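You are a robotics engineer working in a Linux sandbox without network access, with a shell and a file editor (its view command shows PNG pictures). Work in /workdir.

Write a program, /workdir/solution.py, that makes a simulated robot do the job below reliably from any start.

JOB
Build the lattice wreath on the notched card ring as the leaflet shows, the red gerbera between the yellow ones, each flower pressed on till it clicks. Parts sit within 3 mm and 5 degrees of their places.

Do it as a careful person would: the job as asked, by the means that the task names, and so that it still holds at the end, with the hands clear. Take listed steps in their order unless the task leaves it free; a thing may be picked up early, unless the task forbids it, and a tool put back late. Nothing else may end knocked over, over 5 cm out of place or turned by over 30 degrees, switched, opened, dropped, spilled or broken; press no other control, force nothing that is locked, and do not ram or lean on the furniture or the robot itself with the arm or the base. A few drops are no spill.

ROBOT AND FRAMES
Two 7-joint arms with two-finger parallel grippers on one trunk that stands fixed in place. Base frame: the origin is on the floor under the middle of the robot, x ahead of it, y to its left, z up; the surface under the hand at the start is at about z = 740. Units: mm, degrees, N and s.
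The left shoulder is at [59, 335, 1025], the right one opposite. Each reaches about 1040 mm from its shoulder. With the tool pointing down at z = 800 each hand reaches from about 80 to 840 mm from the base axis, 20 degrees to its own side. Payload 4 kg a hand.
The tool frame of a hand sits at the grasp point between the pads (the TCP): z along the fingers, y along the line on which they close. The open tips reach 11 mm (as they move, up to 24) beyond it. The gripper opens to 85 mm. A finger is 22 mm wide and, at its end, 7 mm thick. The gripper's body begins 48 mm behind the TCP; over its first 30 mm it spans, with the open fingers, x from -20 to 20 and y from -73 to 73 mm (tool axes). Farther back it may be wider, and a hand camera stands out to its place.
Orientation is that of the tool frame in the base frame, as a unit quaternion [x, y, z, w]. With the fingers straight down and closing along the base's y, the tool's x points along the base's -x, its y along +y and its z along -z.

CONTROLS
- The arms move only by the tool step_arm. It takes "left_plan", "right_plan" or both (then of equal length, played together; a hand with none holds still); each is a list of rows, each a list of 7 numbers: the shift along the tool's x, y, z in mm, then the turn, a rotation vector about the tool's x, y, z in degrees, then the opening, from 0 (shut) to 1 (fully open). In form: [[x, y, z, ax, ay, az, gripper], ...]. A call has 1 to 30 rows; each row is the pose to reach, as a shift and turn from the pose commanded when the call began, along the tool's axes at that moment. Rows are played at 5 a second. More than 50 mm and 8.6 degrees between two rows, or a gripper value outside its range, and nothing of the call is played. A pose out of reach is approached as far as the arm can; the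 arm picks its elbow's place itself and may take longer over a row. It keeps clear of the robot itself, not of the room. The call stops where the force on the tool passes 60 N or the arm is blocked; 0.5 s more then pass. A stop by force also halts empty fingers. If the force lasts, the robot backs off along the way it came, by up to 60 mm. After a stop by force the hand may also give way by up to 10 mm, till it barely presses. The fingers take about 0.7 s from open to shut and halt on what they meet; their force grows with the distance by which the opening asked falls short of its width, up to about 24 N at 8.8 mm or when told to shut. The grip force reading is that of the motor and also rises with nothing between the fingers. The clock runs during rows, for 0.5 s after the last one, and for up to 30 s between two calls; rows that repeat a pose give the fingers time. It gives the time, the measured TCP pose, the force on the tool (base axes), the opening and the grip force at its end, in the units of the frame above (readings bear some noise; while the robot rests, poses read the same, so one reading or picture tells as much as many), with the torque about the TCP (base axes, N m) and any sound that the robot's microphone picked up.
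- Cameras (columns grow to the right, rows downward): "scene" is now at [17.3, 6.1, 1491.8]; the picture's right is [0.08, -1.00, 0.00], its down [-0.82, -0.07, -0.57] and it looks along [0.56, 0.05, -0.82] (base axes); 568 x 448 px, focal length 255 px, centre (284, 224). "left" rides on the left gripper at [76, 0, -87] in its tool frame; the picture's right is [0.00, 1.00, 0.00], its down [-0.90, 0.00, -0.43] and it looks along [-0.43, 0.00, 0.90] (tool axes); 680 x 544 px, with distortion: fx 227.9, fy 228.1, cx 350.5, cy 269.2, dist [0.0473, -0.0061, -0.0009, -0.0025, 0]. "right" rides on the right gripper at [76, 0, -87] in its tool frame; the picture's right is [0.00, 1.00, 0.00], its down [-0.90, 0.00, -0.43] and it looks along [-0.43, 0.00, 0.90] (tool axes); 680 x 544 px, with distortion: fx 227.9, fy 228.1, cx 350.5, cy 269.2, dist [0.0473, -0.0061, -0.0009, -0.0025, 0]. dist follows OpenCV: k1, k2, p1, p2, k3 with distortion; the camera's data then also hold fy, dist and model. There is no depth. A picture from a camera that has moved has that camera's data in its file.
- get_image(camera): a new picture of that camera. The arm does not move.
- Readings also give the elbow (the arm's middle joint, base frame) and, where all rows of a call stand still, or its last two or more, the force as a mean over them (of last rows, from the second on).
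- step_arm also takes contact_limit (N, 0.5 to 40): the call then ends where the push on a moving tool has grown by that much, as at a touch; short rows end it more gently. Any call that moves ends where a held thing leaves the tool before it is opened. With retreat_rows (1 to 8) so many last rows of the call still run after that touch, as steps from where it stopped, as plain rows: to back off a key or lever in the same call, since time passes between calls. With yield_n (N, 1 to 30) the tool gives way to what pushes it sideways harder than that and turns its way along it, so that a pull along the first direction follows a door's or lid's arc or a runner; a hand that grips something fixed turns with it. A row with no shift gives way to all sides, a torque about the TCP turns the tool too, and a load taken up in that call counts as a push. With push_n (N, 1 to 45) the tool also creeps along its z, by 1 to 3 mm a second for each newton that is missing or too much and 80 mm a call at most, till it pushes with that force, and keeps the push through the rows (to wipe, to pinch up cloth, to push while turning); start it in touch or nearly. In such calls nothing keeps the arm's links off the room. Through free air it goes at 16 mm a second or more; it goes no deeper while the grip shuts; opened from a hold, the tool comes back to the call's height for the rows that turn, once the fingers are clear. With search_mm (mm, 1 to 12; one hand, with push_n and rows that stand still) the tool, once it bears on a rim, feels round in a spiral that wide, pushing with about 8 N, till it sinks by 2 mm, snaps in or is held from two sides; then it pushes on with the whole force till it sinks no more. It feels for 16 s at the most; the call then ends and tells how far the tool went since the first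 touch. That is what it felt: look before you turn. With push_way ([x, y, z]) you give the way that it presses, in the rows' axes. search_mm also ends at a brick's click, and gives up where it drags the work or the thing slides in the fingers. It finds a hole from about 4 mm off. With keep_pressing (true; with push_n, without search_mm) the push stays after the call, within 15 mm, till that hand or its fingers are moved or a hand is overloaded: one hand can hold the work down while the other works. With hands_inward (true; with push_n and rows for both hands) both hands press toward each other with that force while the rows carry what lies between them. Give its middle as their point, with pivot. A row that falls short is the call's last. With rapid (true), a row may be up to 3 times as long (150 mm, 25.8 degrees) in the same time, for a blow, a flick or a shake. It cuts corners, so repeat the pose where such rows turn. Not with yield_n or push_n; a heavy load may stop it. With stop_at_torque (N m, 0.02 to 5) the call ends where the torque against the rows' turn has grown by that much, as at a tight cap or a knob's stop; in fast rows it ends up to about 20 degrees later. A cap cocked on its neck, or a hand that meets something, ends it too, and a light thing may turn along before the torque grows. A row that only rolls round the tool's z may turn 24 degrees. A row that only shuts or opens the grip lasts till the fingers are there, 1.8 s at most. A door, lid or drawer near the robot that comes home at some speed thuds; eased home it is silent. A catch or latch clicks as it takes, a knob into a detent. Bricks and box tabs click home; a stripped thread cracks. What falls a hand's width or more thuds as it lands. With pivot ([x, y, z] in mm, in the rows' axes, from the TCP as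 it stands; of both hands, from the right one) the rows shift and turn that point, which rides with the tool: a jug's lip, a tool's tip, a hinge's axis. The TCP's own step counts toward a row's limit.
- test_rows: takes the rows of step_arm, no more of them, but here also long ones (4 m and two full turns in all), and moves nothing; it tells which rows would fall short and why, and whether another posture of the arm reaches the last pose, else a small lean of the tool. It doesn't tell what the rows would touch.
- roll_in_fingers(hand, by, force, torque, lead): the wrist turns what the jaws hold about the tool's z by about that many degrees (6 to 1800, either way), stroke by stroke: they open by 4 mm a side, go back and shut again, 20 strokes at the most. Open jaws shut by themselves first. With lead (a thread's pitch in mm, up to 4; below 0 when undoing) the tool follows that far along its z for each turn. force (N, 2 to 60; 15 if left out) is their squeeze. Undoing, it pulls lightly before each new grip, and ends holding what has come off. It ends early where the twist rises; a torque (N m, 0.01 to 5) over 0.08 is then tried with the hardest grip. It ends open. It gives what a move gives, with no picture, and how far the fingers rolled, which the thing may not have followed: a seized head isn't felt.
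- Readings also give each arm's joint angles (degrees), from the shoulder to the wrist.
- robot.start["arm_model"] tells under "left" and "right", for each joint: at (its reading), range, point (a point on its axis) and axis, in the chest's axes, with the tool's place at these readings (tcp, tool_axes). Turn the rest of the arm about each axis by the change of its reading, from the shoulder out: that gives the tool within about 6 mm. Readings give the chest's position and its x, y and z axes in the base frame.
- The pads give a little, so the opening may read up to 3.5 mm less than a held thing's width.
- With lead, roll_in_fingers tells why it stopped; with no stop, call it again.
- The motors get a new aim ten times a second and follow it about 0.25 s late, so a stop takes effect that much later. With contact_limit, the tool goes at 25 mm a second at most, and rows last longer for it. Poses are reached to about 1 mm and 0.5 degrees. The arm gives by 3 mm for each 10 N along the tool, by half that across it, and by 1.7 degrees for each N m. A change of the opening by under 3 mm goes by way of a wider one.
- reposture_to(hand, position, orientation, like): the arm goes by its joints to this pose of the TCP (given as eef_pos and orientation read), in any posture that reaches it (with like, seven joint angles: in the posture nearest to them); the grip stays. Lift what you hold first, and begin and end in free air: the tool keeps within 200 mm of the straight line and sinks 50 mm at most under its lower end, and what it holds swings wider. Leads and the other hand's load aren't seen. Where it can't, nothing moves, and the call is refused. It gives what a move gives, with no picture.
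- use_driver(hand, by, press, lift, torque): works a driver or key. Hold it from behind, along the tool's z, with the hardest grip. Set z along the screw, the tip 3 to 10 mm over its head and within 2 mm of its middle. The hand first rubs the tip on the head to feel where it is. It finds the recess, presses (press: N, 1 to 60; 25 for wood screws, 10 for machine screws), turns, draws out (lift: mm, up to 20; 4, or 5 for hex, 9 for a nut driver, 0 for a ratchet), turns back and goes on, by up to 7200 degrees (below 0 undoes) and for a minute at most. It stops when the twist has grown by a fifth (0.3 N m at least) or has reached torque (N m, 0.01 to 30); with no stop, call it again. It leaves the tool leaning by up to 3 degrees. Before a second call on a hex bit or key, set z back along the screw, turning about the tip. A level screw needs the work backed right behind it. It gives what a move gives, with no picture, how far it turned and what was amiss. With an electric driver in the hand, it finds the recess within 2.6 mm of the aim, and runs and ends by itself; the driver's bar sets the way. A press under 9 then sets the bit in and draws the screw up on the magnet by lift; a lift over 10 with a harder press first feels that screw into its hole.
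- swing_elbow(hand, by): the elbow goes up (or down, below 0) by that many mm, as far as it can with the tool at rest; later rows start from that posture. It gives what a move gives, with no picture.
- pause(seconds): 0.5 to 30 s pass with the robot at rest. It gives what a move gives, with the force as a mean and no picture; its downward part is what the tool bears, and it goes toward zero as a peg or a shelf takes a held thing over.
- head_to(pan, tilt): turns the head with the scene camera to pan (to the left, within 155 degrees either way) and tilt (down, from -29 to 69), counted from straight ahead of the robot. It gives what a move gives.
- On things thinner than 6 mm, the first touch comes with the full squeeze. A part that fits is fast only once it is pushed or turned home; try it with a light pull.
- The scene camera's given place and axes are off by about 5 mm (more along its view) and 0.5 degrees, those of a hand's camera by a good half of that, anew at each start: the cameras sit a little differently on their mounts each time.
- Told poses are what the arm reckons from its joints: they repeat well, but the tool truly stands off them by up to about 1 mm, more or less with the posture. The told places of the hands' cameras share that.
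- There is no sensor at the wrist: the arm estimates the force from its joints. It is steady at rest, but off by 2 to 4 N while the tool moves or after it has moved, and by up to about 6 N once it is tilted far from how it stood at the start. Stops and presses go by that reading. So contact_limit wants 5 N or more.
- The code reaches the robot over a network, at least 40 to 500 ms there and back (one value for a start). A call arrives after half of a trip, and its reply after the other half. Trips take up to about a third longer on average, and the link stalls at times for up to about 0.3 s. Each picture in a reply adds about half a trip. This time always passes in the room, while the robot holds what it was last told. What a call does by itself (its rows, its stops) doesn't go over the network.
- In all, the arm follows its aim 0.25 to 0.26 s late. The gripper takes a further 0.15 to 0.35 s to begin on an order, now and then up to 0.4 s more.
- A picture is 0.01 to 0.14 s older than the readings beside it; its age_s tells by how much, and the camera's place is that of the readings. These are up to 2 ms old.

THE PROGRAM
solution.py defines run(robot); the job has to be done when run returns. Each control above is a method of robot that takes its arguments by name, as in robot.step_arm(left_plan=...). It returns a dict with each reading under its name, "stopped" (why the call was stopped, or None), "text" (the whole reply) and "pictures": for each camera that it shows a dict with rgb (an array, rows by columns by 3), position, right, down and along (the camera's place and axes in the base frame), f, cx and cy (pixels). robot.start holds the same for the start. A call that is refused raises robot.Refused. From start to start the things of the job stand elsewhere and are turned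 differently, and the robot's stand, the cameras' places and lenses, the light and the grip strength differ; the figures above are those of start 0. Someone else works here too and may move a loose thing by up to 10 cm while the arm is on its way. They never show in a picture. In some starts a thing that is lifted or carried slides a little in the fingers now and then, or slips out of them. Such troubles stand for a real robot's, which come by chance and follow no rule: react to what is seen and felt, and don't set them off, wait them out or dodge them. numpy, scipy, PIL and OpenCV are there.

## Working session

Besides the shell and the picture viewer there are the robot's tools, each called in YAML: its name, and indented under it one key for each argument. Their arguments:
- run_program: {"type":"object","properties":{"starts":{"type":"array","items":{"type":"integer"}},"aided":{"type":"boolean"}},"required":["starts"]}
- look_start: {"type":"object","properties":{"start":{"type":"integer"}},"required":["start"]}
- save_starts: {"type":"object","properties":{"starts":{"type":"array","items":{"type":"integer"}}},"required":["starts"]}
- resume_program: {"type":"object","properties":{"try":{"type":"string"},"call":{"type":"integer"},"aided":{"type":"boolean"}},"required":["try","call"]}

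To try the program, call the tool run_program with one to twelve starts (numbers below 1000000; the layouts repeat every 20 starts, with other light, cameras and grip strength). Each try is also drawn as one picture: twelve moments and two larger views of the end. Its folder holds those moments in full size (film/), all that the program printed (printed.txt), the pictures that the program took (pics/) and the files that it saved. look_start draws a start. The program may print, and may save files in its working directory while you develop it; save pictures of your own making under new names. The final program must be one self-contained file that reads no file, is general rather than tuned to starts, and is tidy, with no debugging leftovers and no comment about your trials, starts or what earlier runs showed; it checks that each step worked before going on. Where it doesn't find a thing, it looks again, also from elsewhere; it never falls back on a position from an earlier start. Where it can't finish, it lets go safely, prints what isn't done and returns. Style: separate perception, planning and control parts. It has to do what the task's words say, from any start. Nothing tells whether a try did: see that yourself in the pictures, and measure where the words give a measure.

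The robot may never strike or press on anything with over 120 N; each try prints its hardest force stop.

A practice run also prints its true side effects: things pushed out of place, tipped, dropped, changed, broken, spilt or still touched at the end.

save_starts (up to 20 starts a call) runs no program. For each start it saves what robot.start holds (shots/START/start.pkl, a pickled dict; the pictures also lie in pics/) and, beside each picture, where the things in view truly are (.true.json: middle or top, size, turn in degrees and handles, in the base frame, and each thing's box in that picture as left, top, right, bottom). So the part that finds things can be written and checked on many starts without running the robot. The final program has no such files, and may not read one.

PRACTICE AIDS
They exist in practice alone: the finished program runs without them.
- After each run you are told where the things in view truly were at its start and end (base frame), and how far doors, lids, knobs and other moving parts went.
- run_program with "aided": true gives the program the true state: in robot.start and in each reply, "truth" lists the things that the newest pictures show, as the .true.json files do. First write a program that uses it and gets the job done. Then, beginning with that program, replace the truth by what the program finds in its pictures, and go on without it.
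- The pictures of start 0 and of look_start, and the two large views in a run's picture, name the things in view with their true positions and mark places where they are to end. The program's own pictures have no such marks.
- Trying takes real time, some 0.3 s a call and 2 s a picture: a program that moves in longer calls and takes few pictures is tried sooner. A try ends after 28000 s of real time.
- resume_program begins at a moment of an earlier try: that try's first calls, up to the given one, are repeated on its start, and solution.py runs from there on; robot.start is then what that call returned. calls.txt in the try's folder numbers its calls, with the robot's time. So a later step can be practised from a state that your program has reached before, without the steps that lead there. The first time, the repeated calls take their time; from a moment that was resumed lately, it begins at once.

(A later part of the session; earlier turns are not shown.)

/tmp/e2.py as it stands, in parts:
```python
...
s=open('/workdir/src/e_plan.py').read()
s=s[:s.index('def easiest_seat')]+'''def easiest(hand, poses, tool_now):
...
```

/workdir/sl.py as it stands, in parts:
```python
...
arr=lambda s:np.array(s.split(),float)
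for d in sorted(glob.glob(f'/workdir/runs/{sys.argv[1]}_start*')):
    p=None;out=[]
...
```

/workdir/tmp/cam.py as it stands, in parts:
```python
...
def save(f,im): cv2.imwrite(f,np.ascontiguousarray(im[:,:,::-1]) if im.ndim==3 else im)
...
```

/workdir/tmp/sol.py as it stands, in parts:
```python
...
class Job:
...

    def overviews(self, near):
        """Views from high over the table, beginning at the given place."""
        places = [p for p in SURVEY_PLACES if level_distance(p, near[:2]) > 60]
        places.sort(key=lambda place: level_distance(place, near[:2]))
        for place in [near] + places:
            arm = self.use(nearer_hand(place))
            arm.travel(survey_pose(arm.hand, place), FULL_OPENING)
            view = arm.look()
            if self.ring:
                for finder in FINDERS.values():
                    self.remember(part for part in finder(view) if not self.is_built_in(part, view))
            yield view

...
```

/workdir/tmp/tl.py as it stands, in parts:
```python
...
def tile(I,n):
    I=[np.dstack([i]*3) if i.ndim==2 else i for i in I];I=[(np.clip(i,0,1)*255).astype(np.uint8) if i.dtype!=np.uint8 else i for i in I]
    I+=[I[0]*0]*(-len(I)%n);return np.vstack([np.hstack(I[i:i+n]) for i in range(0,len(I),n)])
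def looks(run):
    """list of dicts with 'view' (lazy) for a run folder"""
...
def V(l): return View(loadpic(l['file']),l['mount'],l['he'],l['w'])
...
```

View /workdir/runs/027_start72/film.png

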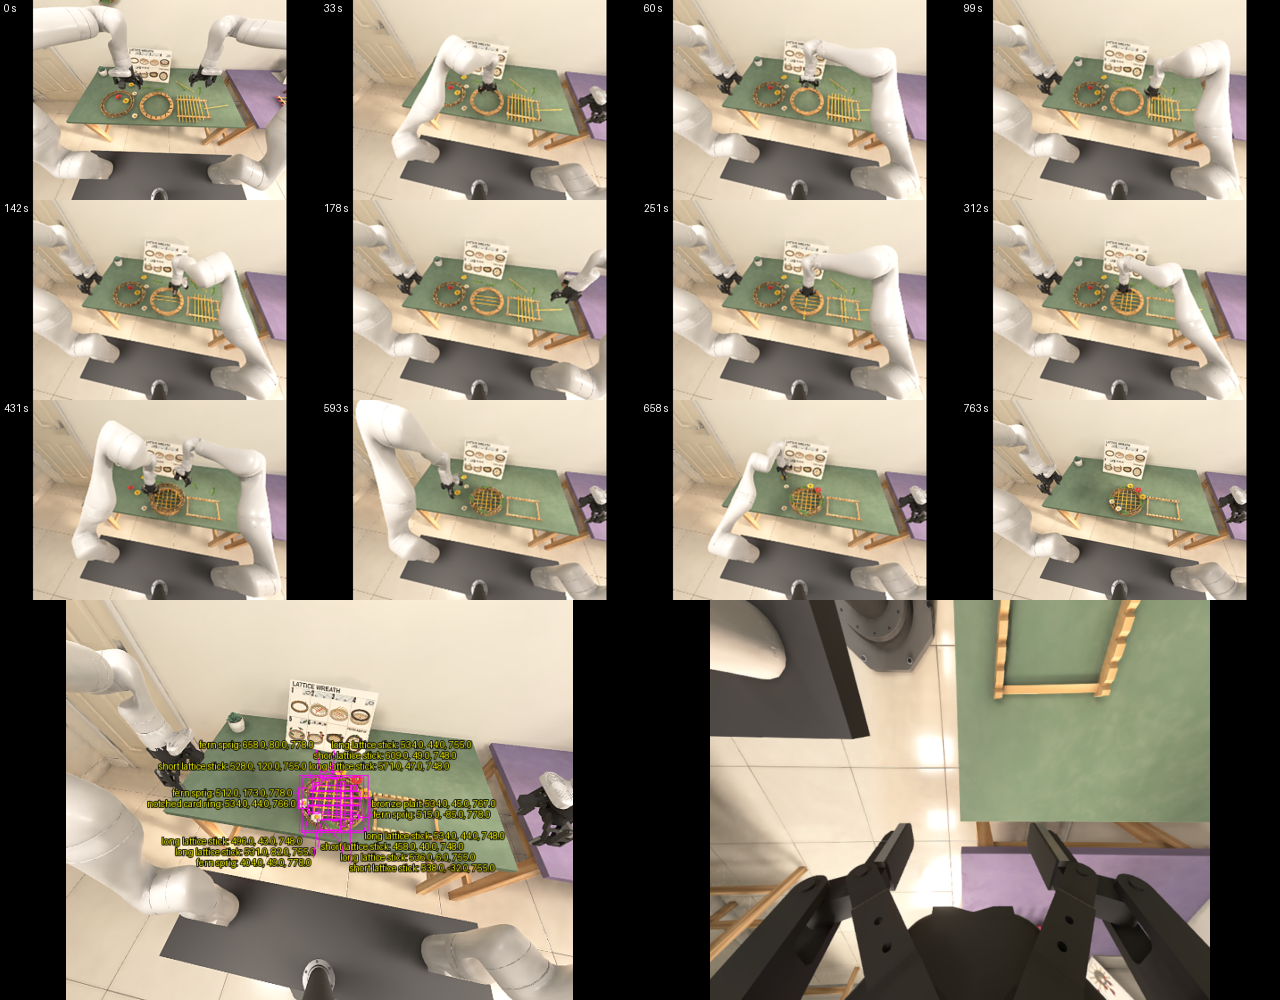

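```bash
cd /workdir/tmp && cat > fin.py <<'EOF'
"""Montage of the finished wreaths from the last hand pictures: python3 fin.py 027"""
import sys, glob, json, cv2, numpy as np
tiles=[]
for d in sorted(glob.glob(f'/workdir/runs/{sys.argv[1]}_start*'), key=lambda s:int(s.split('start')[-1])):
    fs=sorted(glob.glob(d+'/pics/*_left.png')+glob.glob(d+'/pics/*_right.png'))
    row=[]
    for f in (fs[-4],fs[-1]):
        im=cv2.imread(f)
        row.append(cv2.resize(im,(340,272),interpolation=cv2.INTER_AREA))
    t=np.hstack(row); cv2.putText(t,d.split('start')[-1],(5,20),0,0.7,(255,0,255),2); tiles.append(t)
while len(tiles)%3: tiles.append(tiles[0]*0)
cv2.imwrite('o.png',np.vstack([np.hstack(tiles[i:i+3]) for i in range(0,len(tiles),3)]))
EOF
python3 fin.py 027; cat ../runs/027_start72/pics/447_left.json; sed -n 1,60p tl.py
```

```text
{"position": [402.1, 34.6, 937.5], "right": [-1.0, 0.0019, -0.0009], "down": [0.0013, 0.9041, 0.4273], "along": [0.0016, 0.4273, -0.9041], "f": 227.9, "cx": 350.5, "cy": 269.2, "fy": 228.1, "dist": [0.0473, -0.0061, -0.0009, -0.0025, 0], "model": "radial", "age_s": 0.044}import pickle,json,time,glob,os,sys
from sol import *
import sol
from cam import load,save,loadpic
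np.set_printoptions(suppress=True,precision=2,linewidth=200)
def start(s):
    d=pickle.load(open(f'../shots/{s}/start.pkl','rb'));T={}
    for c in ['scene','left','right']:
        for t in json.load(open(f'../shots/{s}/pics/000_{c}.true.json'))['things']: T[(t['name'],tuple(t['centre']))]=t
    return {c:View(p,opening=None if c=='scene' else 85) for c,p in d['pictures'].items()},list(T.values())
def named(T,n): return [t for t in T if n in t['name']]
def tile(I,n):
    I=[np.dstack([i]*3) if i.ndim==2 else i for i in I];I=[(np.clip(i,0,1)*255).astype(np.uint8) if i.dtype!=np.uint8 else i for i in I]
    I+=[I[0]*0]*(-len(I)%n);return np.vstack([np.hstack(I[i:i+n]) for i in range(0,len(I),n)])
def looks(run):
    """list of dicts with 'view' (lazy) for a run folder"""
    d=sorted(glob.glob(f'../runs/{run}*'),key=len)[0]
    L=pickle.load(open(d+'/log.pkl','rb'))
    F={h:sorted([f for f in glob.glob(d+f'/pics/*_{h}.png') if not f.split('/')[-1].startswith('000')],key=lambda f:int(f.split('/')[-1].split('_')[0])) for h in SIDE}
    k={h:0 for h in SIDE}
    for l in L:
        h=l['hand']
        j=k[h]
        while j<len(F[h]) and np.abs(np.array(json.load(open(F[h][j][:-4]+'.json'))['position'])-l['told']).max()>0.2: j+=1
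        if j<len(F[h]): l['file']=F[h][j];k[h]=j+1
        else: l['file']=None
    return {l['n']:l for l in L}
def V(l): return View(loadpic(l['file']),l['mount'],l['he'],l['w'])
def G(l): k,f,n=l['guess'];return Part(k,Frame(*f),n)
def RG(l): return Frame(*l['ring'])
def draw(v,P,im=None,c=(255,0,0),s=1):
    im=cv2.resize(v.rgb,None,fx=s,fy=s,interpolation=cv2.INTER_CUBIC) if im is None else im
    px=(v.project(np.array(P,float))+.5)*s-.5
    for p in px.reshape(-1,2): cv2.circle(im,tuple((p*16).round().astype(int)),24,c,-1,cv2.LINE_AA,4)
    return im
def tstick(t):
    L=STICK_LENGTH['long' if 'long' in t['name'] else 'short'];c=np.array(t['centre'],float);h=heading(float(t['yaw']));return c-h*L/2,c+h*L/2
```

View /workdir/tmp/o.png

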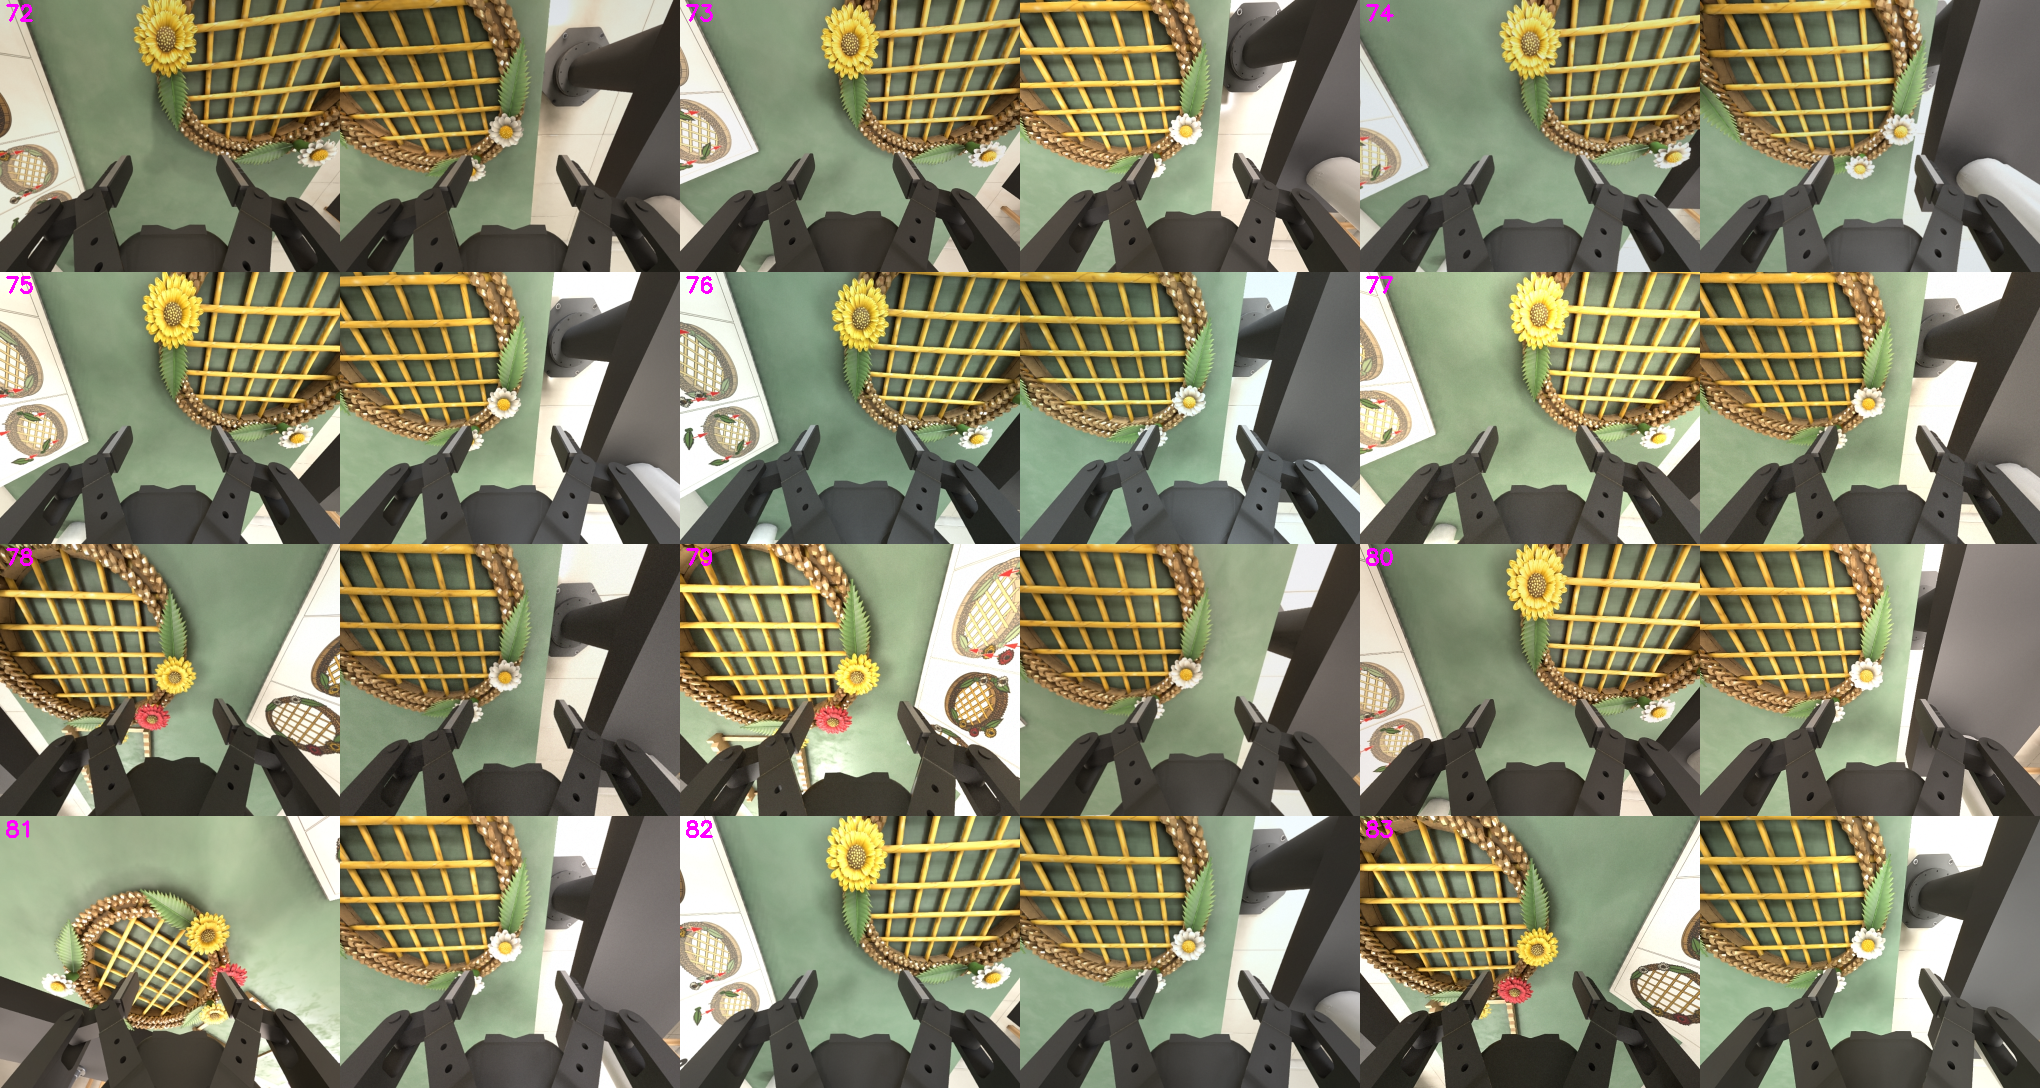

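```bash
cd /workdir/tmp && cat > fin2.py <<'EOF'
"""Crops of the finished wreaths from the last film picture: python3 fin2.py 027"""
import sys, glob, json, cv2, numpy as np
tiles=[]
for run in sys.argv[1:]:
  for d in sorted(glob.glob(f'/workdir/runs/{run}_start*'), key=lambda s:int(s.split('start')[-1])):
    f=sorted(glob.glob(d+'/film/*.png'))[-1]
    im=cv2.imread(f); b,g,r=[im[...,k].astype(float)+1 for k in range(3)]
    red=cv2.GaussianBlur(((r>2.0*g)&(r>1.7*b)&(r>120)&(b>0.7*g)).astype(np.float32),(0,0),3)
    yel=cv2.GaussianBlur(((g>0.8*r)&(g>1.7*b)&(r>150)).astype(np.float32),(0,0),14)
    y,x=np.unravel_index((red*yel).argmax(),red.shape)
    x-=20;y+=20
    t=cv2.resize(cv2.getRectSubPix(im,(104,92),(float(x),float(y))),None,fx=3,fy=3,interpolation=cv2.INTER_CUBIC)
    cv2.putText(t,d.split('start')[-1],(5,20),0,0.7,(255,0,255),2); tiles.append(t)
while len(tiles)%6: tiles.append(tiles[0]*0)
cv2.imwrite('o.png',np.vstack([np.hstack(tiles[i:i+6]) for i in range(0,len(tiles),6)]))
EOF
python3 fin2.py 027 020
```

```text
(no output)
```

View /workdir/tmp/o.png

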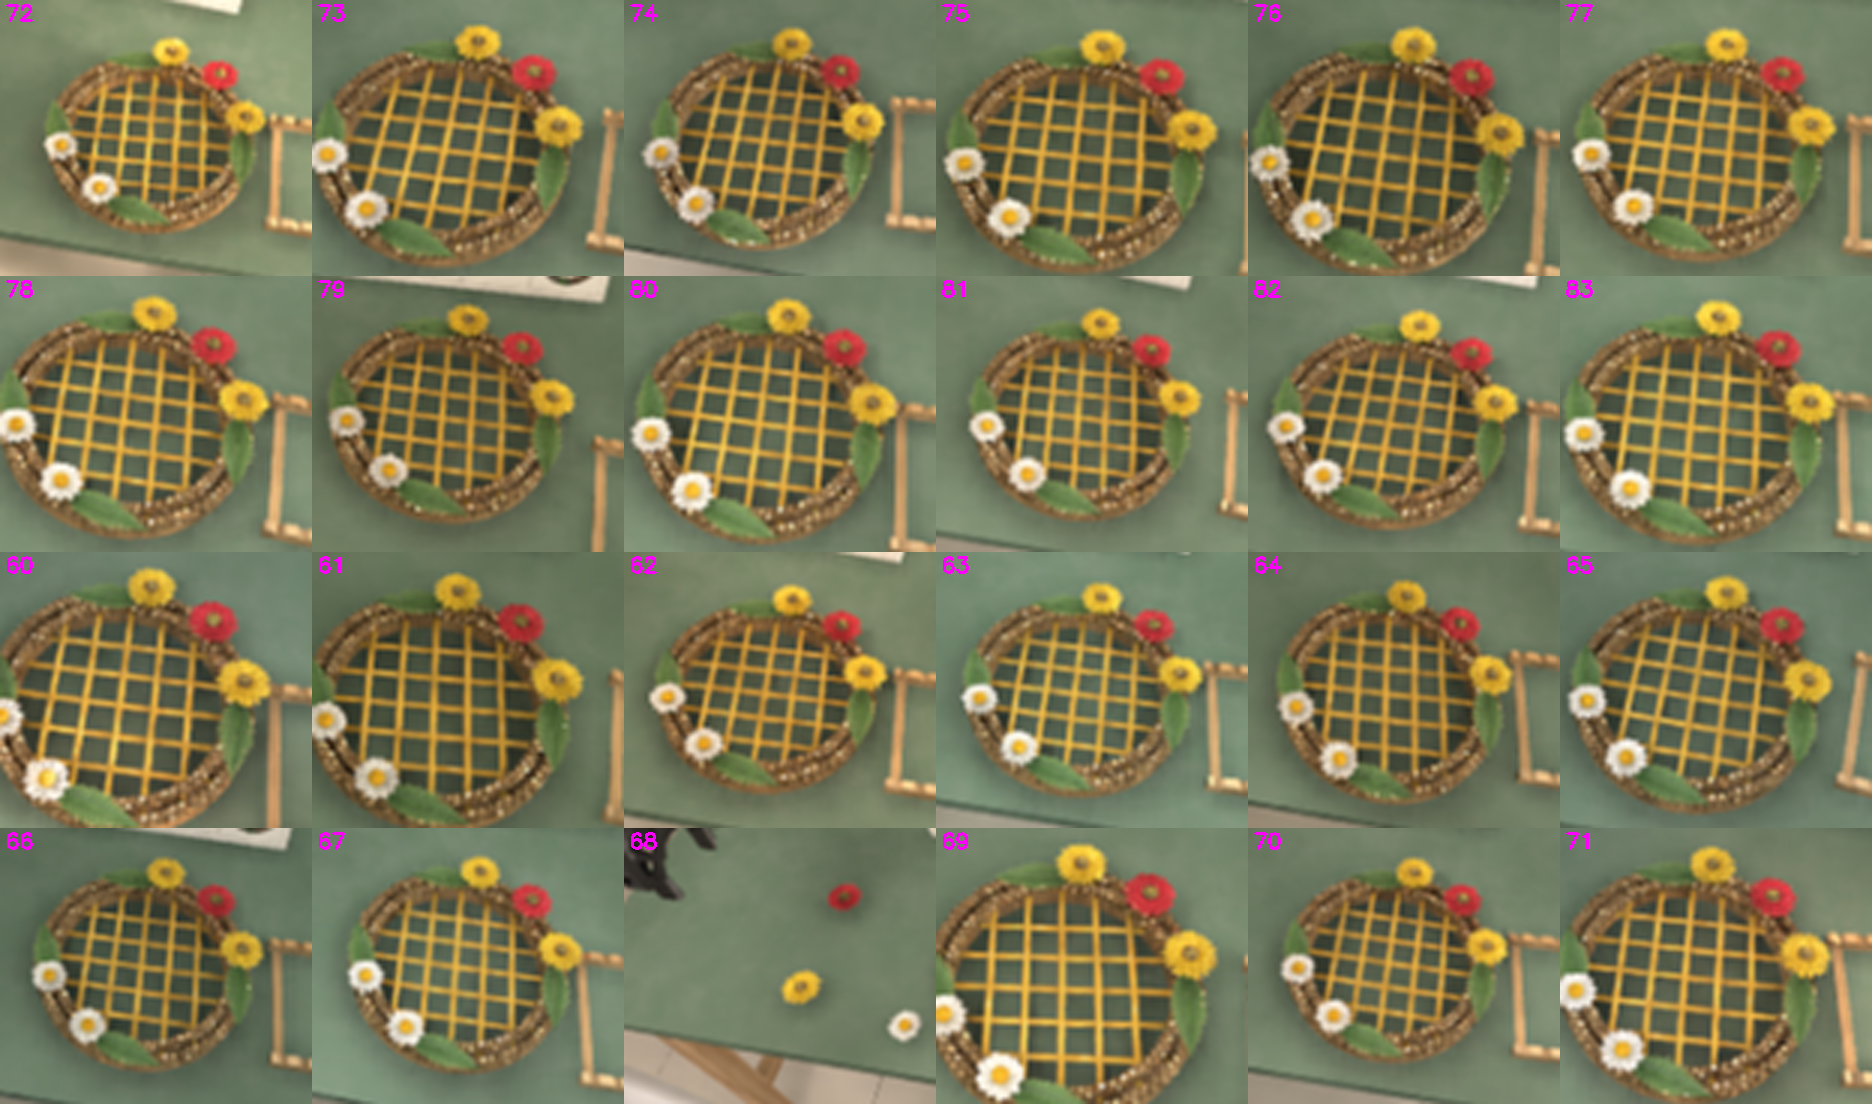

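```bash
cd /workdir; grep -n "^def \|^class " src/d_parts.py src/c_ring.py src/b_view.py; sed -n '/^def leaf_/,/^def petal/p' src/d_parts.py | head -330
```

```text
src/d_parts.py:5:def ridge_lines(view):
src/d_parts.py:41:class Trace:
src/d_parts.py:48:def end_overhang(view, end, along):
src/d_parts.py:54:def apparent_widths(view, middles, across):
src/d_parts.py:61:def trace_stick(view, a, b, reach=4.0):
src/d_parts.py:95:def find_sticks(view):
src/d_parts.py:111:def measure_stick(above, aside, guess):
src/d_parts.py:137:def covered_points(view, stick):
src/d_parts.py:148:def held_stick_end(view, stick):
src/d_parts.py:174:def fern_outline_distance(x, y):
src/d_parts.py:181:def find_ferns(view):
src/d_parts.py:206:def rim_strength(image, radius, scale):
src/d_parts.py:215:def find_collar(view, top, reach):
src/d_parts.py:228:def fit_leaf(views, fern, free_pitch):
src/d_parts.py:253:def leaf_height(views, fern, station):
src/d_parts.py:269:def fern_by_collar(above, aside, guess):
src/d_parts.py:292:class Silhouette:
src/d_parts.py:326:def fern_by_outline(views, guess, others):
src/d_parts.py:347:def measure_fern(above, aside, guess, built, free_pegs):
src/d_parts.py:372:def petal_map(view, colour):
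src/d_parts.py:385:def find_flowers(view):
src/d_parts.py:401:def flower_middle(view, colour, petals_frame, reach):
src/d_parts.py:410:def petals_middle(views, colour, petals_frame, reach):
src/d_parts.py:416:def fit_petals(views, guess):
src/d_parts.py:439:def hub_shows(view, petals_frame):
src/d_parts.py:445:def measure_flower(above, aside, guess):
src/d_parts.py:458:def measure_held(view, part, height_known):
src/d_parts.py:478:def eyelet_score(view, grid):
src/d_parts.py:494:def find_eyelets(view, plait, reach, least=0.42):
src/d_parts.py:505:def spot_plait(view):
src/d_parts.py:515:def fit_woven_rim(views, guess):
src/d_parts.py:530:def turn_to_eyelets(views, rim):
src/d_parts.py:542:def measure_plait(views, guess):
src/d_parts.py:556:def fit_plait(sightings, plait, pivot, stiffness):
src/c_ring.py:6:class Edges:
src/c_ring.py:28:def find_hoops(view):
src/c_ring.py:44:def spot_ring(view):
src/c_ring.py:56:def spot_leaflet(view):
src/c_ring.py:76:def ring_outline(filled):
src/c_ring.py:99:def picture_normals(view, points, normals):
src/c_ring.py:107:def match_outline(view, ring, filled, reach):
src/c_ring.py:121:def stick_middles(view, points, along, reach):
src/c_ring.py:135:def match_lattice(view, ring, filled, reach):
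src/c_ring.py:145:def fit_ring(view, ring, filled=(), slack=1.0):
src/c_ring.py:173:def best_ring_yaw(view, middle, near, filled):
src/c_ring.py:190:def lattice_phase(view, guess):
src/c_ring.py:205:def step_to_lattice(view, ring):
src/c_ring.py:221:def locate_ring(view, guess, filled=(), slack=1.0, search=False):
src/c_ring.py:237:def turn_to_pegs(views, ring):
src/c_ring.py:252:def sight_ring(view, guess):
src/c_ring.py:262:def solve_mount(views, fits):
src/c_ring.py:288:def calibrate_mount(views, guess):
src/c_ring.py:298:def stick_is_seated(view, ring, slot):
src/c_ring.py:312:def robust_line(x, y, tolerance=0.8):
src/b_view.py:5:def blur(image, sigma):
src/b_view.py:9:def ramp(values, low, high):
src/b_view.py:13:def correlate(image, kernel):
src/b_view.py:18:def band(inner, outer, scale, extent=None):
src/b_view.py:28:def row_peaks(scores):
src/b_view.py:36:def descend(cost, starts, stride, precision):
src/b_view.py:45:class Grid:
src/b_view.py:74:class View:
src/b_view.py:201:def triangulate(views, points):
src/b_view.py:209:def resting_point(view, point, height):
src/b_view.py:214:def seen_at(view, point, height):
def leaf_height(views, fern, station):
    """At which height over a fern's frame the two views agree on this part of its leaf."""
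    def slopes(view, points):
        green, rich, warm = view.sample(points, view.relative[..., 1].copy(), view.rich, view.warm)
        images = blur(np.dstack([green, 3 * rich, 3 * warm]), 0.7)
        return unit(np.ravel(np.gradient(images, axis=(0, 1)) * on_leaf[..., None]))

    def agreement(height):
        first, second = (slopes(view, patch.points + fern.axes[:, 2] * height) for view in views)
        return first @ second

    patch = Grid(fern @ Frame.level([station, 0, 0], 0), 8, 16, 2)
    on_leaf = fern_outline_distance(*np.meshgrid(patch.x + station, patch.y, indexing="ij")) < 2
    return max(np.arange(0, COLLAR_HEIGHT + 2, 0.25), key=agreement)


def fern_by_collar(above, aside, guess):
    """The frame of a fern whose collar shows its hole in both views, and a score.

    The score counts twice for a fern that turns out to lie flat on the table, either way up.
    """
    views = [above, aside]
    first, first_score = find_collar(above, Frame.level(guess(UP * COLLAR_HEIGHT), 0), (14, 14))
    ahead = seen_at(above, first, max(22, first[2] - TABLE))
    second, second_score = find_collar(aside, Frame.level(ahead, 0), (20, 20))
    top, miss = triangulate(views, [first, second])
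    if first_score < 0.15 or second_score < 0.12 or miss > 1.5 or top[2] < TABLE + 4:
        return guess, 0.0
    frame, score = fit_leaf(views, Frame.level(top - UP * COLLAR_HEIGHT, guess.yaw), True)
    under = resting_point(above, top, COLLAR_HEIGHT) - UP * COLLAR_HEIGHT
    if under[2] > TABLE + 1 or frame.tilt > 5:
        return frame, score
    frame = Frame.level(under, frame.yaw)
    base, tip = (leaf_height(views, frame, station) for station in (19, 82))
    if base + 2 * (base - tip) > 9.5:       # the leaf slopes down from the top of the collar
        frame = frame @ Frame(UP * COLLAR_HEIGHT, turn([180, 0, 0]))
    return frame, 2 * score


class Silhouette:
    """Rates how much of a view's leaf green a fern would cover, however it lies."""
    STATIONS = np.linspace(LEAF_STATIONS[0], LEAF_STATIONS[-1], 32)
    HALF = np.c_[STATIONS, np.interp(STATIONS, LEAF_STATIONS, LEAF_HALF_WIDTHS), 0 * STATIONS + 2]
    POINTS = np.vstack([UP * COLLAR_HEIGHT / 2, HALF, HALF[::-1] * [1, -1, 1]])

    def __init__(self, view, near, others):
        self.view = view
        self.weights = (view.leafy - 0.35) * view.clear
        for other in others:
            hull = cv2.convexHull(view.project(other.outline).round().astype(np.int32))
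            cv2.fillConvexPoly(self.weights, hull, 0)
        self.sums = np.cumsum(self.weights, axis=1) - self.weights / 2
        self.scale = view.focal[0] / ((near - view.camera.origin) @ view.camera.axes[:, 2])
        self.spots = correlate(self.weights, band(0, 7, self.scale)) * np.pi * 7 ** 2

    def middle(self, near):
        """The middle of the green round this point."""
        grid = Grid(Frame.level(near, 0), 90, 90, 0.5)
        green = np.maximum(self.view.sample(grid.points, self.weights) - 0.15, 0) + 1e-9
        for _ in range(4):
            weights = green * np.exp(-(level_distance(grid.points, near) / 55) ** 4)
            near = np.tensordot(weights, grid.points) / weights.sum()
        return near

    def cover(self, frame):
        """The weights' integral over the fern, in square mm, by Green's theorem."""
        pixels = self.view.project(frame(self.POINTS))[None]
        x, y = pixels[0, 1:].T
        steps = (np.roll(y, -1) - np.roll(y, 1)) / 2
        leaf = View.read(self.sums, pixels)[0, 1:] @ steps * np.sign(x @ steps)
        return leaf / self.scale ** 2 + View.read(self.spots, pixels[:, :1])[0, 0]


def fern_by_outline(views, guess, others):
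    """The rough frame of a fern that may lie at any slant, and how much green it covers."""
    near = at_height(guess(LEAF_MIDDLE), 18)
    silhouettes = [Silhouette(view, near, others) for view in views]
    middle, _ = triangulate(views, [silhouette.middle(near) for silhouette in silhouettes])
    middle[2] = np.clip(middle[2], TABLE + 2, TABLE + 50)

    def posed(x):
        axes = Rotation.from_euler("ZYX", x[3:] * [2, 2, 4], degrees=True).as_matrix()
        return Frame(x[:3] - axes @ LEAF_MIDDLE, axes)

    def cost(x):
        unlikely = max(0, TABLE - x[2], x[2] - TABLE - 55, posed(x).tilt - 88)
        return 100 * unlikely - np.mean([silhouette.cover(posed(x)) for silhouette in silhouettes])

    starts = [np.r_[middle, (guess.yaw + way) / 2, 0, roll / 4]
              for way in (0, 180) for roll in (-60, 0, 60)]
    best = descend(cost, [descend(cost, starts, 6.0, 0.3).x], 3.0, 0.1)
    return posed(best.x), -best.fun


def measure_fern(above, aside, guess, built, free_pegs):
    """A fern's pose, from a view from over it and one from the side.

    One that fell may be on a free peg, upside down, or so askew that its pose is doubtful.
    """
    views, good = [above, aside], 0.57
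    frame, score = fern_by_collar(above, aside, guess.frame)
    if score < good:
        rough, cover = fern_by_outline(views, guess.frame, [p for p in built if p.kind == "fern"])
        middle = rough(LEAF_MIDDLE)
        fits = [fern_by_collar(*views, rough.turned_about(middle, UP * way)) for way in (0, 180)]
        fits += [fit_leaf(views, Frame.level(peg, angle_of(middle - peg)), True)
                 for peg in free_pegs if level_distance(peg, middle) < 75]
        frame, score = max(fits, key=lambda fit: fit[1])
        if score < good and cover > 500:
            if rough.axes[2, 0] < -0.17:    # a collar that doesn't show is at the lower end
                rough = rough.turned_about(middle, rough.axes[:, 2] * 180)
            return Part("fern", rough, doubtful=True)
    return Part("fern", frame) if score > 0.25 else None


# ======================================================================================
# Perception: flowers
# ======================================================================================

def petal_map(view, colour):
```

```bash
cd /workdir && cat src/dev.py; cat y.sh sm.sh
```

```text
# ---------------- development only ----------------
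import pickle as _pk, traceback as _tb, sys as _sys
np.set_printoptions(suppress=True, precision=2, linewidth=200)
_run = run
_LOG = []
class _Spy:
    def __init__(s, r): s.r = r; s.start = r.start; s.Refused = r.Refused; s.n = 0; s.truth = r.start.get('truth'); s.t = 0
    def __getattr__(s, k):
        def f(**kw):
            r = getattr(s.r, k)(**kw); s.n += 1; s.truth = r.get('truth'); s.t = r.get('clock', s.t)
            if r.get('stopped') or r.get('heard'): print(f'  #{s.n}', k, r.get('stopped'), r.get('heard'), [(r.get(h + '_eef_pos'), r.get(h + '_gripper_width')) for h in SIDE if h + '_plan' in kw])
            if k == 'swing_elbow': print(f'  #{s.n} swing', kw, r[kw['hand'] + '_joint angles'], round(twist(kw['hand'], _J.arms[kw['hand']].aim)))
            if k == 'reposture_to': print(f'  #{s.n} REPOSTURE', kw['like'], r[kw['hand'] + '_joint angles'], r[kw['hand'] + '_eef_pos'])
            odd = {a: b for a, b in r.items() if a not in s.start and 'stopped' not in a and 'allow' not in a and 'mean' not in a and a not in ('taken', 'heard')}
            if odd and k != 'swing_elbow': print(f'  #{s.n} ODD', odd)
            return r
        return f
def _true(kind, p):
    T = [t for t in (_S.truth or []) if kind in t['name']]
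    if not T: return ''
    t = min(T, key=lambda t: np.linalg.norm(np.array(t['centre']) - p))
    return f"true-est {np.array(t['centre']) - p} yaw {t['yaw']} tilt {t['tilt']}"
def _mid(k, f): return f({'stick': [0, 0, 0], 'fern': [46.5, 0, 4.5], 'plait': [0, 0, 7], 'short': [0, 0, 0], 'long': [0, 0, 0]}.get(k, [0, 0, 11]))
def _hook(c, name, after=None, before=None):
    o = getattr(c, name)
    def f(*a, **k):
        if before: before(*a)
        r = o(*a, **k)
        if after: after(r, *a)
        return r
    setattr(c, name, f)
def _look(v, arm):
    st = [f.name for f in _tb.extract_stack() if f.name not in ('f', '_look', 'run', 'build', 'attempt')][-3:]
    fr = lambda f: (f.origin, f.axes)
    _LOG.append(dict(n=_S.n, hand=arm.hand, told=v.told.origin + UP * arm.height_error, aim=fr(arm.aim), meas=fr(arm.measured), mount=arm.mount, he=arm.height_error, w=arm.width, where=st, truth=_S.truth,
                     ring=_J.ring and fr(_J.ring), filled=len(_J.filled), held=arm.held and (arm.held.kind, fr(arm.held.frame)), guess=getattr(_J, '_g', None)))
def _insp0(j, arm, g, *a): j._g = (g.kind, (g.frame.origin, g.frame.axes), g.length)
def _insp(r, j, arm, g, *a):
    p = r[0]; print(f'  #{_S.n} seen {arm.hand} {p.kind} {p.place} yaw {p.frame.yaw:.1f} tilt {p.frame.tilt:.1f} L {p.length:.1f}', _true(p.kind, _mid(p.kind, p.frame)))
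def _held(tag, arm):
    if arm.held:
        f = arm.measured @ arm.held.frame; k = arm.held.kind
        print(f'  #{_S.n} {tag} {k} in hand {arm.held.frame.origin} w {arm.width} off aim {arm.measured.origin - arm.aim.origin} yaw {f.yaw:.1f} tilt {f.tilt:.1f} tw {twist(arm.hand, arm.aim):.0f} q7 {arm.reply[arm.hand + "_joint angles"][6]}', _true(k, _mid(k, f)))
def _init(r, j, robot):
    global _J; _J = j
_hook(Arm, 'look', _look); _hook(Job, 'inspect', _insp, _insp0); _hook(Job, '__init__', _init)
_hook(Arm, 'lift', lambda r, arm, *a: _held('picked', arm)); _hook(Arm, 'feel', before=lambda arm, *a: _held('lower', arm)); _hook(Arm, 'release', before=lambda arm, *a: _held('release', arm))
_hook(Job, 'set_up', lambda r, j, h: print(f'  #{_S.n} mount', h, j.arms[h].mount, 'he %.2f' % j.arms[h].height_error))
_hook(Job, 'attempt', lambda r, j, what, *a: j.ring and print(f'#{_S.n} t={_S.t} done {what}; ring {j.ring.origin[:2]} {j.ring.yaw:.2f}', _true('ring', j.ring(UP * 26))))
_hook(Job, 'inspect_plait', lambda r, j, g: print(f'  #{_S.n} plait', r[1].origin, 'yaw %.1f tilt %.1f' % (r[1].yaw, r[1].tilt), _true('plait', r[1](UP * 7)), 'off seat %.1f' % np.linalg.norm(r[1](PEGS) - j.ring(PEGS + UP * 20), axis=1).max()))
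_fp = fit_plait
def fit_plait(s, p, pv, st):
    r = _fp(s, p, pv, st)
    if st[0] == 0.1: print(f'  #{_S.n} align n {len(s)} off {level_distance(r[0](PEGS), PEGS)} tilt {r[0].tilt:.2f} miss {r[1].max():.2f}')
    return r
_att = Job.attempt
def _attempt(j, what, *a):
    if _WREATH and 'flower' in what and 'flower' not in _WREATH: return
    try: _att(j, what, *a)
    except Unfinished as e:
        if _WREATH or 'fern' not in what and 'flower' not in what: raise
        print('Trouble: GAVE UP', what)
Job.attempt = _attempt
_DROP = globals().get('_DROP', {}); _rng = np.random.default_rng()
_travel = Arm.travel; _WREATH = globals().get('_WREATH', {}); _DONE = {}
def _dtravel(arm, pose, *a, **k):
    n = None
    if arm.held and level_distance(arm.aim.origin, pose.origin) > 60:
        h = k.get('height', TRAVEL_HEIGHT)
        P = arm._path([arm.raised(p, h) for p in (arm.aim, pose)] + [pose], 35.0)
        if _rng.random() < _DROP.get(arm.held.family, 0): n = _rng.integers(1, len(P))
        key = len(_J.ferns), len(_J.flowers)
        if _WREATH.get(arm.held.family, 0) > _DONE.get(key, 0) and _tb.extract_stack()[-2].name == 'push_onto_peg':
            near = [i for i, p in enumerate(P) if i and level_distance(p.origin, _J.ring.origin) < 160 and level_distance(p.origin, pose.origin) > 25]
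            if near: n = _rng.choice(near); _DONE[key] = _DONE.get(key, 0) + 1
    if n is not None:
        if n > 15: arm._play(P[:n - 6] + [P[n - 7]]); P = P[n - 6:]; n = 6
        P = P[:n + 2]; st = [arm.aim.inverse() @ p for p in P]
        arm.reply = _S.step_arm(**{arm.hand + '_plan': [[*map(float, s.origin), *map(float, turn_vector(s.axes)), 0.0 if i < n else min(1, (arm.grasp.hold.width + 14) / 85)] for i, s in enumerate(st)]})
        print(f'  #{_S.n} FORCED DROP of {arm.held.kind} at {P[-1].origin}')
        arm._restart_aim(); arm._play([arm.aim], free=False); arm.held = None
        raise Dropped(arm.aim.origin)
    return _travel(arm, pose, *a, **k)
Arm.travel = _dtravel
_pop = Job.push_onto_peg
def _tpop(j, arm, seat, *a):
    if arm.held.kind == 'fern' and _rng.random() < globals().get('_TURN', 0):
        e = _rng.uniform(-20, 20); print(f'  #{_S.n} FORCED TURN {e:.0f}'); seat = seat @ Frame.level([0, 0, 0], e)
    return _pop(j, arm, seat, *a)
Job.push_onto_peg = _tpop
_hook(Arm, 'grip', before=lambda arm, p, g: print(f'  #{_S.n} grasp cost {g.cost:.0f} hold {g.hold.cost:.0f} tips {g.pose([0, 0, tip_reach(g.hold.width)])} lean {yaw_and_lean(g.pose)[1]} yaw {g.hold.yaw:.0f}', 'MAKESHIFT' * bool(g.hold.makeshift)))
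_hook(Arm, 'put_down', before=lambda arm, p, *a: print(f'  #{_S.n} PUT DOWN {arm.held.kind} at {p.origin} lean {yaw_and_lean(p)[1]}'))
_hook(Arm, 'nudge_between', before=lambda arm, *a: print(f'  #{_S.n} NUDGE'))
_fl = fit_leaf
def fit_leaf(v, f, free):
    r = _fl(v, f, free)
    if _tb.extract_stack()[-2].name == 'straighten_fern': print(f'  #{_S.n} leaf off {wrap(r[0].yaw - f.yaw):.1f} match {r[1]:.2f} seat yaw {f.yaw:.1f}', _true('fern', _mid('fern', f)))
    return r
def run(robot):
    global _S
    _S = _Spy(robot)
    try: _run(_S)
    except Exception: print(_tb.format_exc())
    _pk.dump(_LOG, open('log.pkl', 'wb'))
    print(' ' * 3000)
#!/bin/bash
# compact log between two call numbers: y.sh RUNFOLDER a b [max]
grep -E "FORCED|Trouble|seen|grasp|PUT|done|stopped in|NUDGE" /workdir/runs/$1/printed.txt | awk -F'#' -v A=$2 -v B=$3 '{split($2,a," "); if ($0 ~ /^Trouble/) {if (p) print} else if (a[1]>=A && a[1]<=B) {p=1; print} else p=0}' | sed -E 's/step_arm stopped in row.*\[\(/touch /; s/true-est \[[^]]*\]/T/; s/ L 0.0//; s/\.[0-9]*//g; s/ +/ /g; s/ fern//; s/\[ /[/g; s/ \]/]/g; s/Trouble with a/!/; s/lean \[-?0 -?0 -?0\]//; s/MAKESHIFT/M/; s/something is in the way of the fingers/in the way/' | cut -c1-110 | awk '{if ($2=="seen" && last=="seen") next; last=$2; print}' | head -${4:-60}
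#!/bin/bash
# troubles of each start of a run
for d in /workdir/runs/$1_start*; do echo "== $(basename $d)"; grep -E "^(Trouble|Stopped|The wreath|Traceback|Not |[A-Za-z]*Error)|thud" $d/printed.txt | cut -c1-150 | uniq -c; done
```

```bash
cd /workdir && grep -n "PUT DOWN" runs/026_start1002/printed.txt | cut -c1-140; grep -h "PUT DOWN" runs/026_start*/printed.txt | wc -l; for d in runs/026_start*; do grep -A2 "PUT DOWN" $d/printed.txt | grep "stopped" | sed -E 's/step_arm stopped in row.*\[\(/touch /' | cut -c1-80 | sed "s#^#$(basename $d)#"; done | head -40
```

```text
93:  #288 PUT DOWN fern at [529.3  335.35 764.68] lean [-0.16 -0.03  0.  ]
105:  #323 PUT DOWN fern at [527.32 369.56 766.8 ] lean [ 0. -0.  0.]
112:  #344 PUT DOWN fern at [529.37 505.33 766.61] lean [ 0. -0.  0.]
119:  #369 PUT DOWN fern at [444.51 558.37 770.32] lean [-36.01 -62.35   0.  ]
139:  #427 PUT DOWN fern at [629.46  16.86 767.29] lean [13.52 -0.26  0.  ]
151:  #466 PUT DOWN fern at [ 476.14 -112.25  766.61] lean [ 0.03  0.11 -0.  ]
171:  #522 PUT DOWN fern at [ 476.22 -114.47  769.84] lean [-1.5  0.   0. ]
183:  #555 PUT DOWN fern at [ 479.79 -109.83  767.57] lean [-22.66  -0.01   0.  ]
192:  #581 PUT DOWN fern at [ 660.79 -239.37  766.43] lean [ 3.16  0.02 -0.  ]
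199:  #596 PUT DOWN fern at [ 661.47 -237.81  765.7 ] lean [ 0. -0.  0.]
220:  #661 PUT DOWN fern at [500.94 192.79 766.74] lean [ 6.15  0.06 -0.  ]
233:  #695 PUT DOWN fern at [359.17 126.35 768.44] lean [ 0. -0.  0.]
240:  #716 PUT DOWN fern at [501.25 200.99 770.5 ] lean [-69.44 -19.02   0.  ]
73
026_start1000  #534 touch [368.4, -168.4, 767.5], 16.0)]
026_start1000  #571 touch [629.0, -76.5, 768.5], 16.8)]
026_start1001  #416 touch [622.9, -186.6, 847.9], 0.0)]
026_start1002  #558 touch [478.8, -109.7, 801.1], 15.2)]
026_start1005  #238 touch [509.8, 495.9, 770.9], 32.3)]
026_start1005  #530 touch [518.7, -53.8, 848.2], 0.0)]
026_start1009  #546 touch [376.3, 217.3, 768.5], 16.4)]
026_start1019  #293 touch [612.3, 34.6, 848.8], 0.0)]
026_start1019  #482 touch [636.9, 115.1, 847.9], 0.0)]
```

```bash
cd /workdir && sed -n '133,200p' runs/026_start1002/printed.txt | grep -v "lower fern\|release fern" | sed -E 's/step_arm stopped in row.*\[\(/touch /; s/\.[0-9]*//g; s/ +/ /g' | cut -c1-150
```

```text
 #405 FORCED DROP of fern at [459 164 848 ]
Trouble with a fern: it slipped out of the fingers
 #413 seen left fern [486 131 760] yaw 43 tilt 13 L 0 true-est [-0 1 -0] yaw 44 tilt 13
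 #422 seen right fern [485 132 761] yaw 43 tilt 13 L 0 true-est [ 0 0 -1] yaw 44 tilt 13
 #422 grasp cost 97 hold 0 tips [484 131 762] lean [ 0 -0 0] yaw 224 
 #427 picked fern in hand [ 0 0 25] w 15 off aim [-0 -0 0] yaw 43 tilt 13 tw 184 q7 -4 true-est [ 0 0 -1] yaw 44 tilt 13
 #427 PUT DOWN fern at [629 16 767] lean [13 -0 0 ]
 #437 seen left fern [630 21 740 ] yaw -89 tilt 0 L 0 true-est [-0 1 -0 ] yaw -89 tilt 0
 #437 grasp cost 25 hold 0 tips [630 21 741 ] lean [ 0 -0 0] yaw 91 
 #442 picked fern in hand [-0 -0 25] w 15 off aim [ 0 -0 -0] yaw -89 tilt 0 tw 120 q7 52 true-est [-0 0 -0 ] yaw -90 tilt 0
 #443 FORCED DROP of fern at [502 -19 848 ]
Trouble with a fern: it slipped out of the fingers
 #452 seen left fern [527 -10 774] yaw -145 tilt 1 L 0 true-est [-0 1 0] yaw -146 tilt 0
 #462 seen left fern [527 -10 774] yaw -145 tilt 0 L 0 true-est [-0 1 -1] yaw -146 tilt 0
 #462 grasp cost 113 hold 0 tips [527 -10 776] lean [ 0 -0 0] yaw 35 
 #466 picked fern in hand [-0 -0 25] w 15 off aim [-0 0 -0 ] yaw -145 tilt 0 tw 71 q7 90 true-est [-0 0 -0] yaw -145 tilt 1
 #466 PUT DOWN fern at [ 476 -112 766] lean [ 0 0 -0 ]
 #476 seen right fern [ 476 -111 740 ] yaw -89 tilt 0 L 0 true-est [ 0 -0 -0 ] yaw -89 tilt 0
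 #476 grasp cost 22 hold 0 tips [ 476 -111 741 ] lean [ 0 -0 0] yaw 91 
 #481 picked fern in hand [-0 -0 25] w 15 off aim [0 0 0] yaw -89 tilt 0 tw 297 q7 -103 true-est [ 0 -0 0 ] yaw -89 tilt 0
 #489 leaf off 0 match 0 seat yaw 15 true-est [ 0 -0 -0 ] yaw 15 tilt 0
#489 t=870 done a fern; ring [443 93] -0 true-est [0 0 0 ] yaw -90 tilt 0
 #493 seen right fern [744 -96 740 ] yaw -159 tilt 0 L 0 true-est [ 0 -0 -0 ] yaw -160 tilt 0
 #493 grasp cost 96 hold 60 tips [744 -96 741 ] lean [ 1 -2 0 ] yaw -160 
 #498 picked fern in hand [-0 -0 25] w 15 off aim [0 0 0 ] yaw -159 tilt 0 tw 179 q7 -0 true-est [ 0 -0 -0] yaw -160 tilt 0
 #499 step_arm None thud [([326, 151, 848], 30)]
 #499 FORCED DROP of fern at [326 151 848 ]
Trouble with a fern: it slipped out of the fingers
 #508 seen right fern [367 137 759] yaw -101 tilt 1 L 0 true-est [-0 -0 -0 ] yaw -102 tilt 0
 #518 seen right fern [367 137 759] yaw -102 tilt 1 L 0 true-est [-0 -0 -0] yaw -102 tilt 0
 #518 grasp cost 247 hold 110 tips [366 137 764] lean [ 0 -0 0] yaw -42 MAKESHIFT
 #522 picked fern in hand [ 0 0 28] w 15 off aim [ 0 0 -0] yaw -102 tilt 1 tw 99 q7 57 true-est [-0 0 -0] yaw -103 tilt 0
 #522 PUT DOWN fern at [ 476 -114 769] lean [-1 0 0 ]
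 #531 seen right fern [ 476 -114 740 ] yaw -91 tilt 0 L 0 true-est [-0 -0 -0 ] yaw -91 tilt 0
 #531 grasp cost 26 hold 0 tips [ 476 -114 741 ] lean [ 0 -0 0] yaw 89 
 #536 picked fern in hand [ 0 -0 25] w 15 off aim [0 0 0] yaw -90 tilt 0 tw 299 q7 -103 true-est [ 0 -1 0 ] yaw -91 tilt 0
 #538 FORCED DROP of fern at [466 -57 848 ]
Trouble with a fern: it slipped out of the fingers
 #545 seen right fern [475 -14 774 ] yaw 100 tilt 22 L 0 true-est [-0 -0 0] yaw 101 tilt 21
 #551 seen right fern [476 -14 776] yaw 101 tilt 22 L 0 true-est [-0 -0 -0] yaw 101 tilt 21
 #551 grasp cost 201 hold 0 tips [476 -12 777] lean [ 0 -0 0] yaw 282 
 #555 picked fern in hand [-1 0 25] w 15 off aim [ 0 -0 0] yaw 101 tilt 22 tw 116 q7 43 true-est [ 1 -1 -4] yaw 101 tilt 25
 #555 PUT DOWN fern at [ 479 -109 767] lean [-22 -0 0 ]
 #558 touch [478, -109, 801], 15)]
Trouble with a fern: it isn't where it was seen
 #571 seen right fern [632 -58 781] yaw 82 tilt 3 L 0 true-est [-0 0 -0] yaw 83 tilt 2
 #577 seen right fern [632 -57 781] yaw 82 tilt 3 L 0 true-est [-0 -0 -0] yaw 83 tilt 2
 #577 grasp cost 129 hold 0 tips [632 -57 782] lean [ 0 -0 0] yaw 263 
 #581 picked fern in hand [-0 0 25] w 15 off aim [ 0 0 -0] yaw 82 tilt 3 tw 123 q7 47 true-est [ 0 -0 -0] yaw 83 tilt 2
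 #581 PUT DOWN fern at [ 660 -239 766] lean [ 3 0 -0 ]
 #589 seen right fern [ 661 -237 740 ] yaw 90 tilt 0 L 0 true-est [-0 -0 -0 ] yaw 90 tilt 0
 #589 grasp cost 17 hold 0 tips [ 661 -237 741 ] lean [ 0 -0 0] yaw 270 
 #594 picked fern in hand [-0 0 26] w 15 off aim [ 0 -0 0] yaw 90 tilt 0 tw 99 q7 69 true-est [-0 -0 -0 ] yaw 91 tilt 0
Trouble with a fern: the ring isn't where it was
 #596 PUT DOWN fern at [ 661 -237 765 ] lean [ 0 -0 0]
```

```bash
cd /workdir/tmp && cat > t50.py <<'EOF'
from tl import *
L=looks('026_start1002')
ks=[k for k in L if 425<k<600]
print([(k,L[k]['where'][-1][:6]) for k in ks])
sel=[k for k in ks if L[k]['where'][-1]=='overviews']
I=[]
for k in sel[-9:]:
    v=V(L[k]);im=v.rgb.copy();cv2.putText(im,str(k),(5,25),0,1,(255,0,255),2);I.append(cv2.resize(im,(510,408)))
save('o.png',tile(I,3))
EOF
OMP_NUM_THREADS=1 python3 t50.py
```

```text
[(435, 'inspec'), (437, 'inspec'), (441, 'fetch_'), (447, 'overvi'), (450, 'inspec'), (452, 'inspec'), (455, 'overvi'), (457, 'overvi'), (460, 'inspec'), (462, 'inspec'), (474, 'inspec'), (476, 'inspec'), (480, 'fetch_'), (483, 'watch_'), (489, 'watch_'), (491, 'inspec'), (493, 'inspec'), (497, 'fetch_'), (503, 'overvi'), (506, 'inspec'), (508, 'inspec'), (511, 'overvi'), (514, 'overvi'), (516, 'inspec'), (518, 'inspec'), (529, 'inspec'), (531, 'inspec'), (535, 'fetch_'), (541, 'overvi'), (543, 'inspec'), (545, 'inspec'), (547, 'overvi'), (549, 'inspec'), (551, 'inspec'), (562, 'inspec'), (564, 'inspec'), (567, 'overvi'), (569, 'inspec'), (571, 'inspec'), (573, 'overvi'), (575, 'inspec'), (577, 'inspec'), (587, 'inspec'), (589, 'inspec'), (593, 'fetch_'), (596, 'watch_')]
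```

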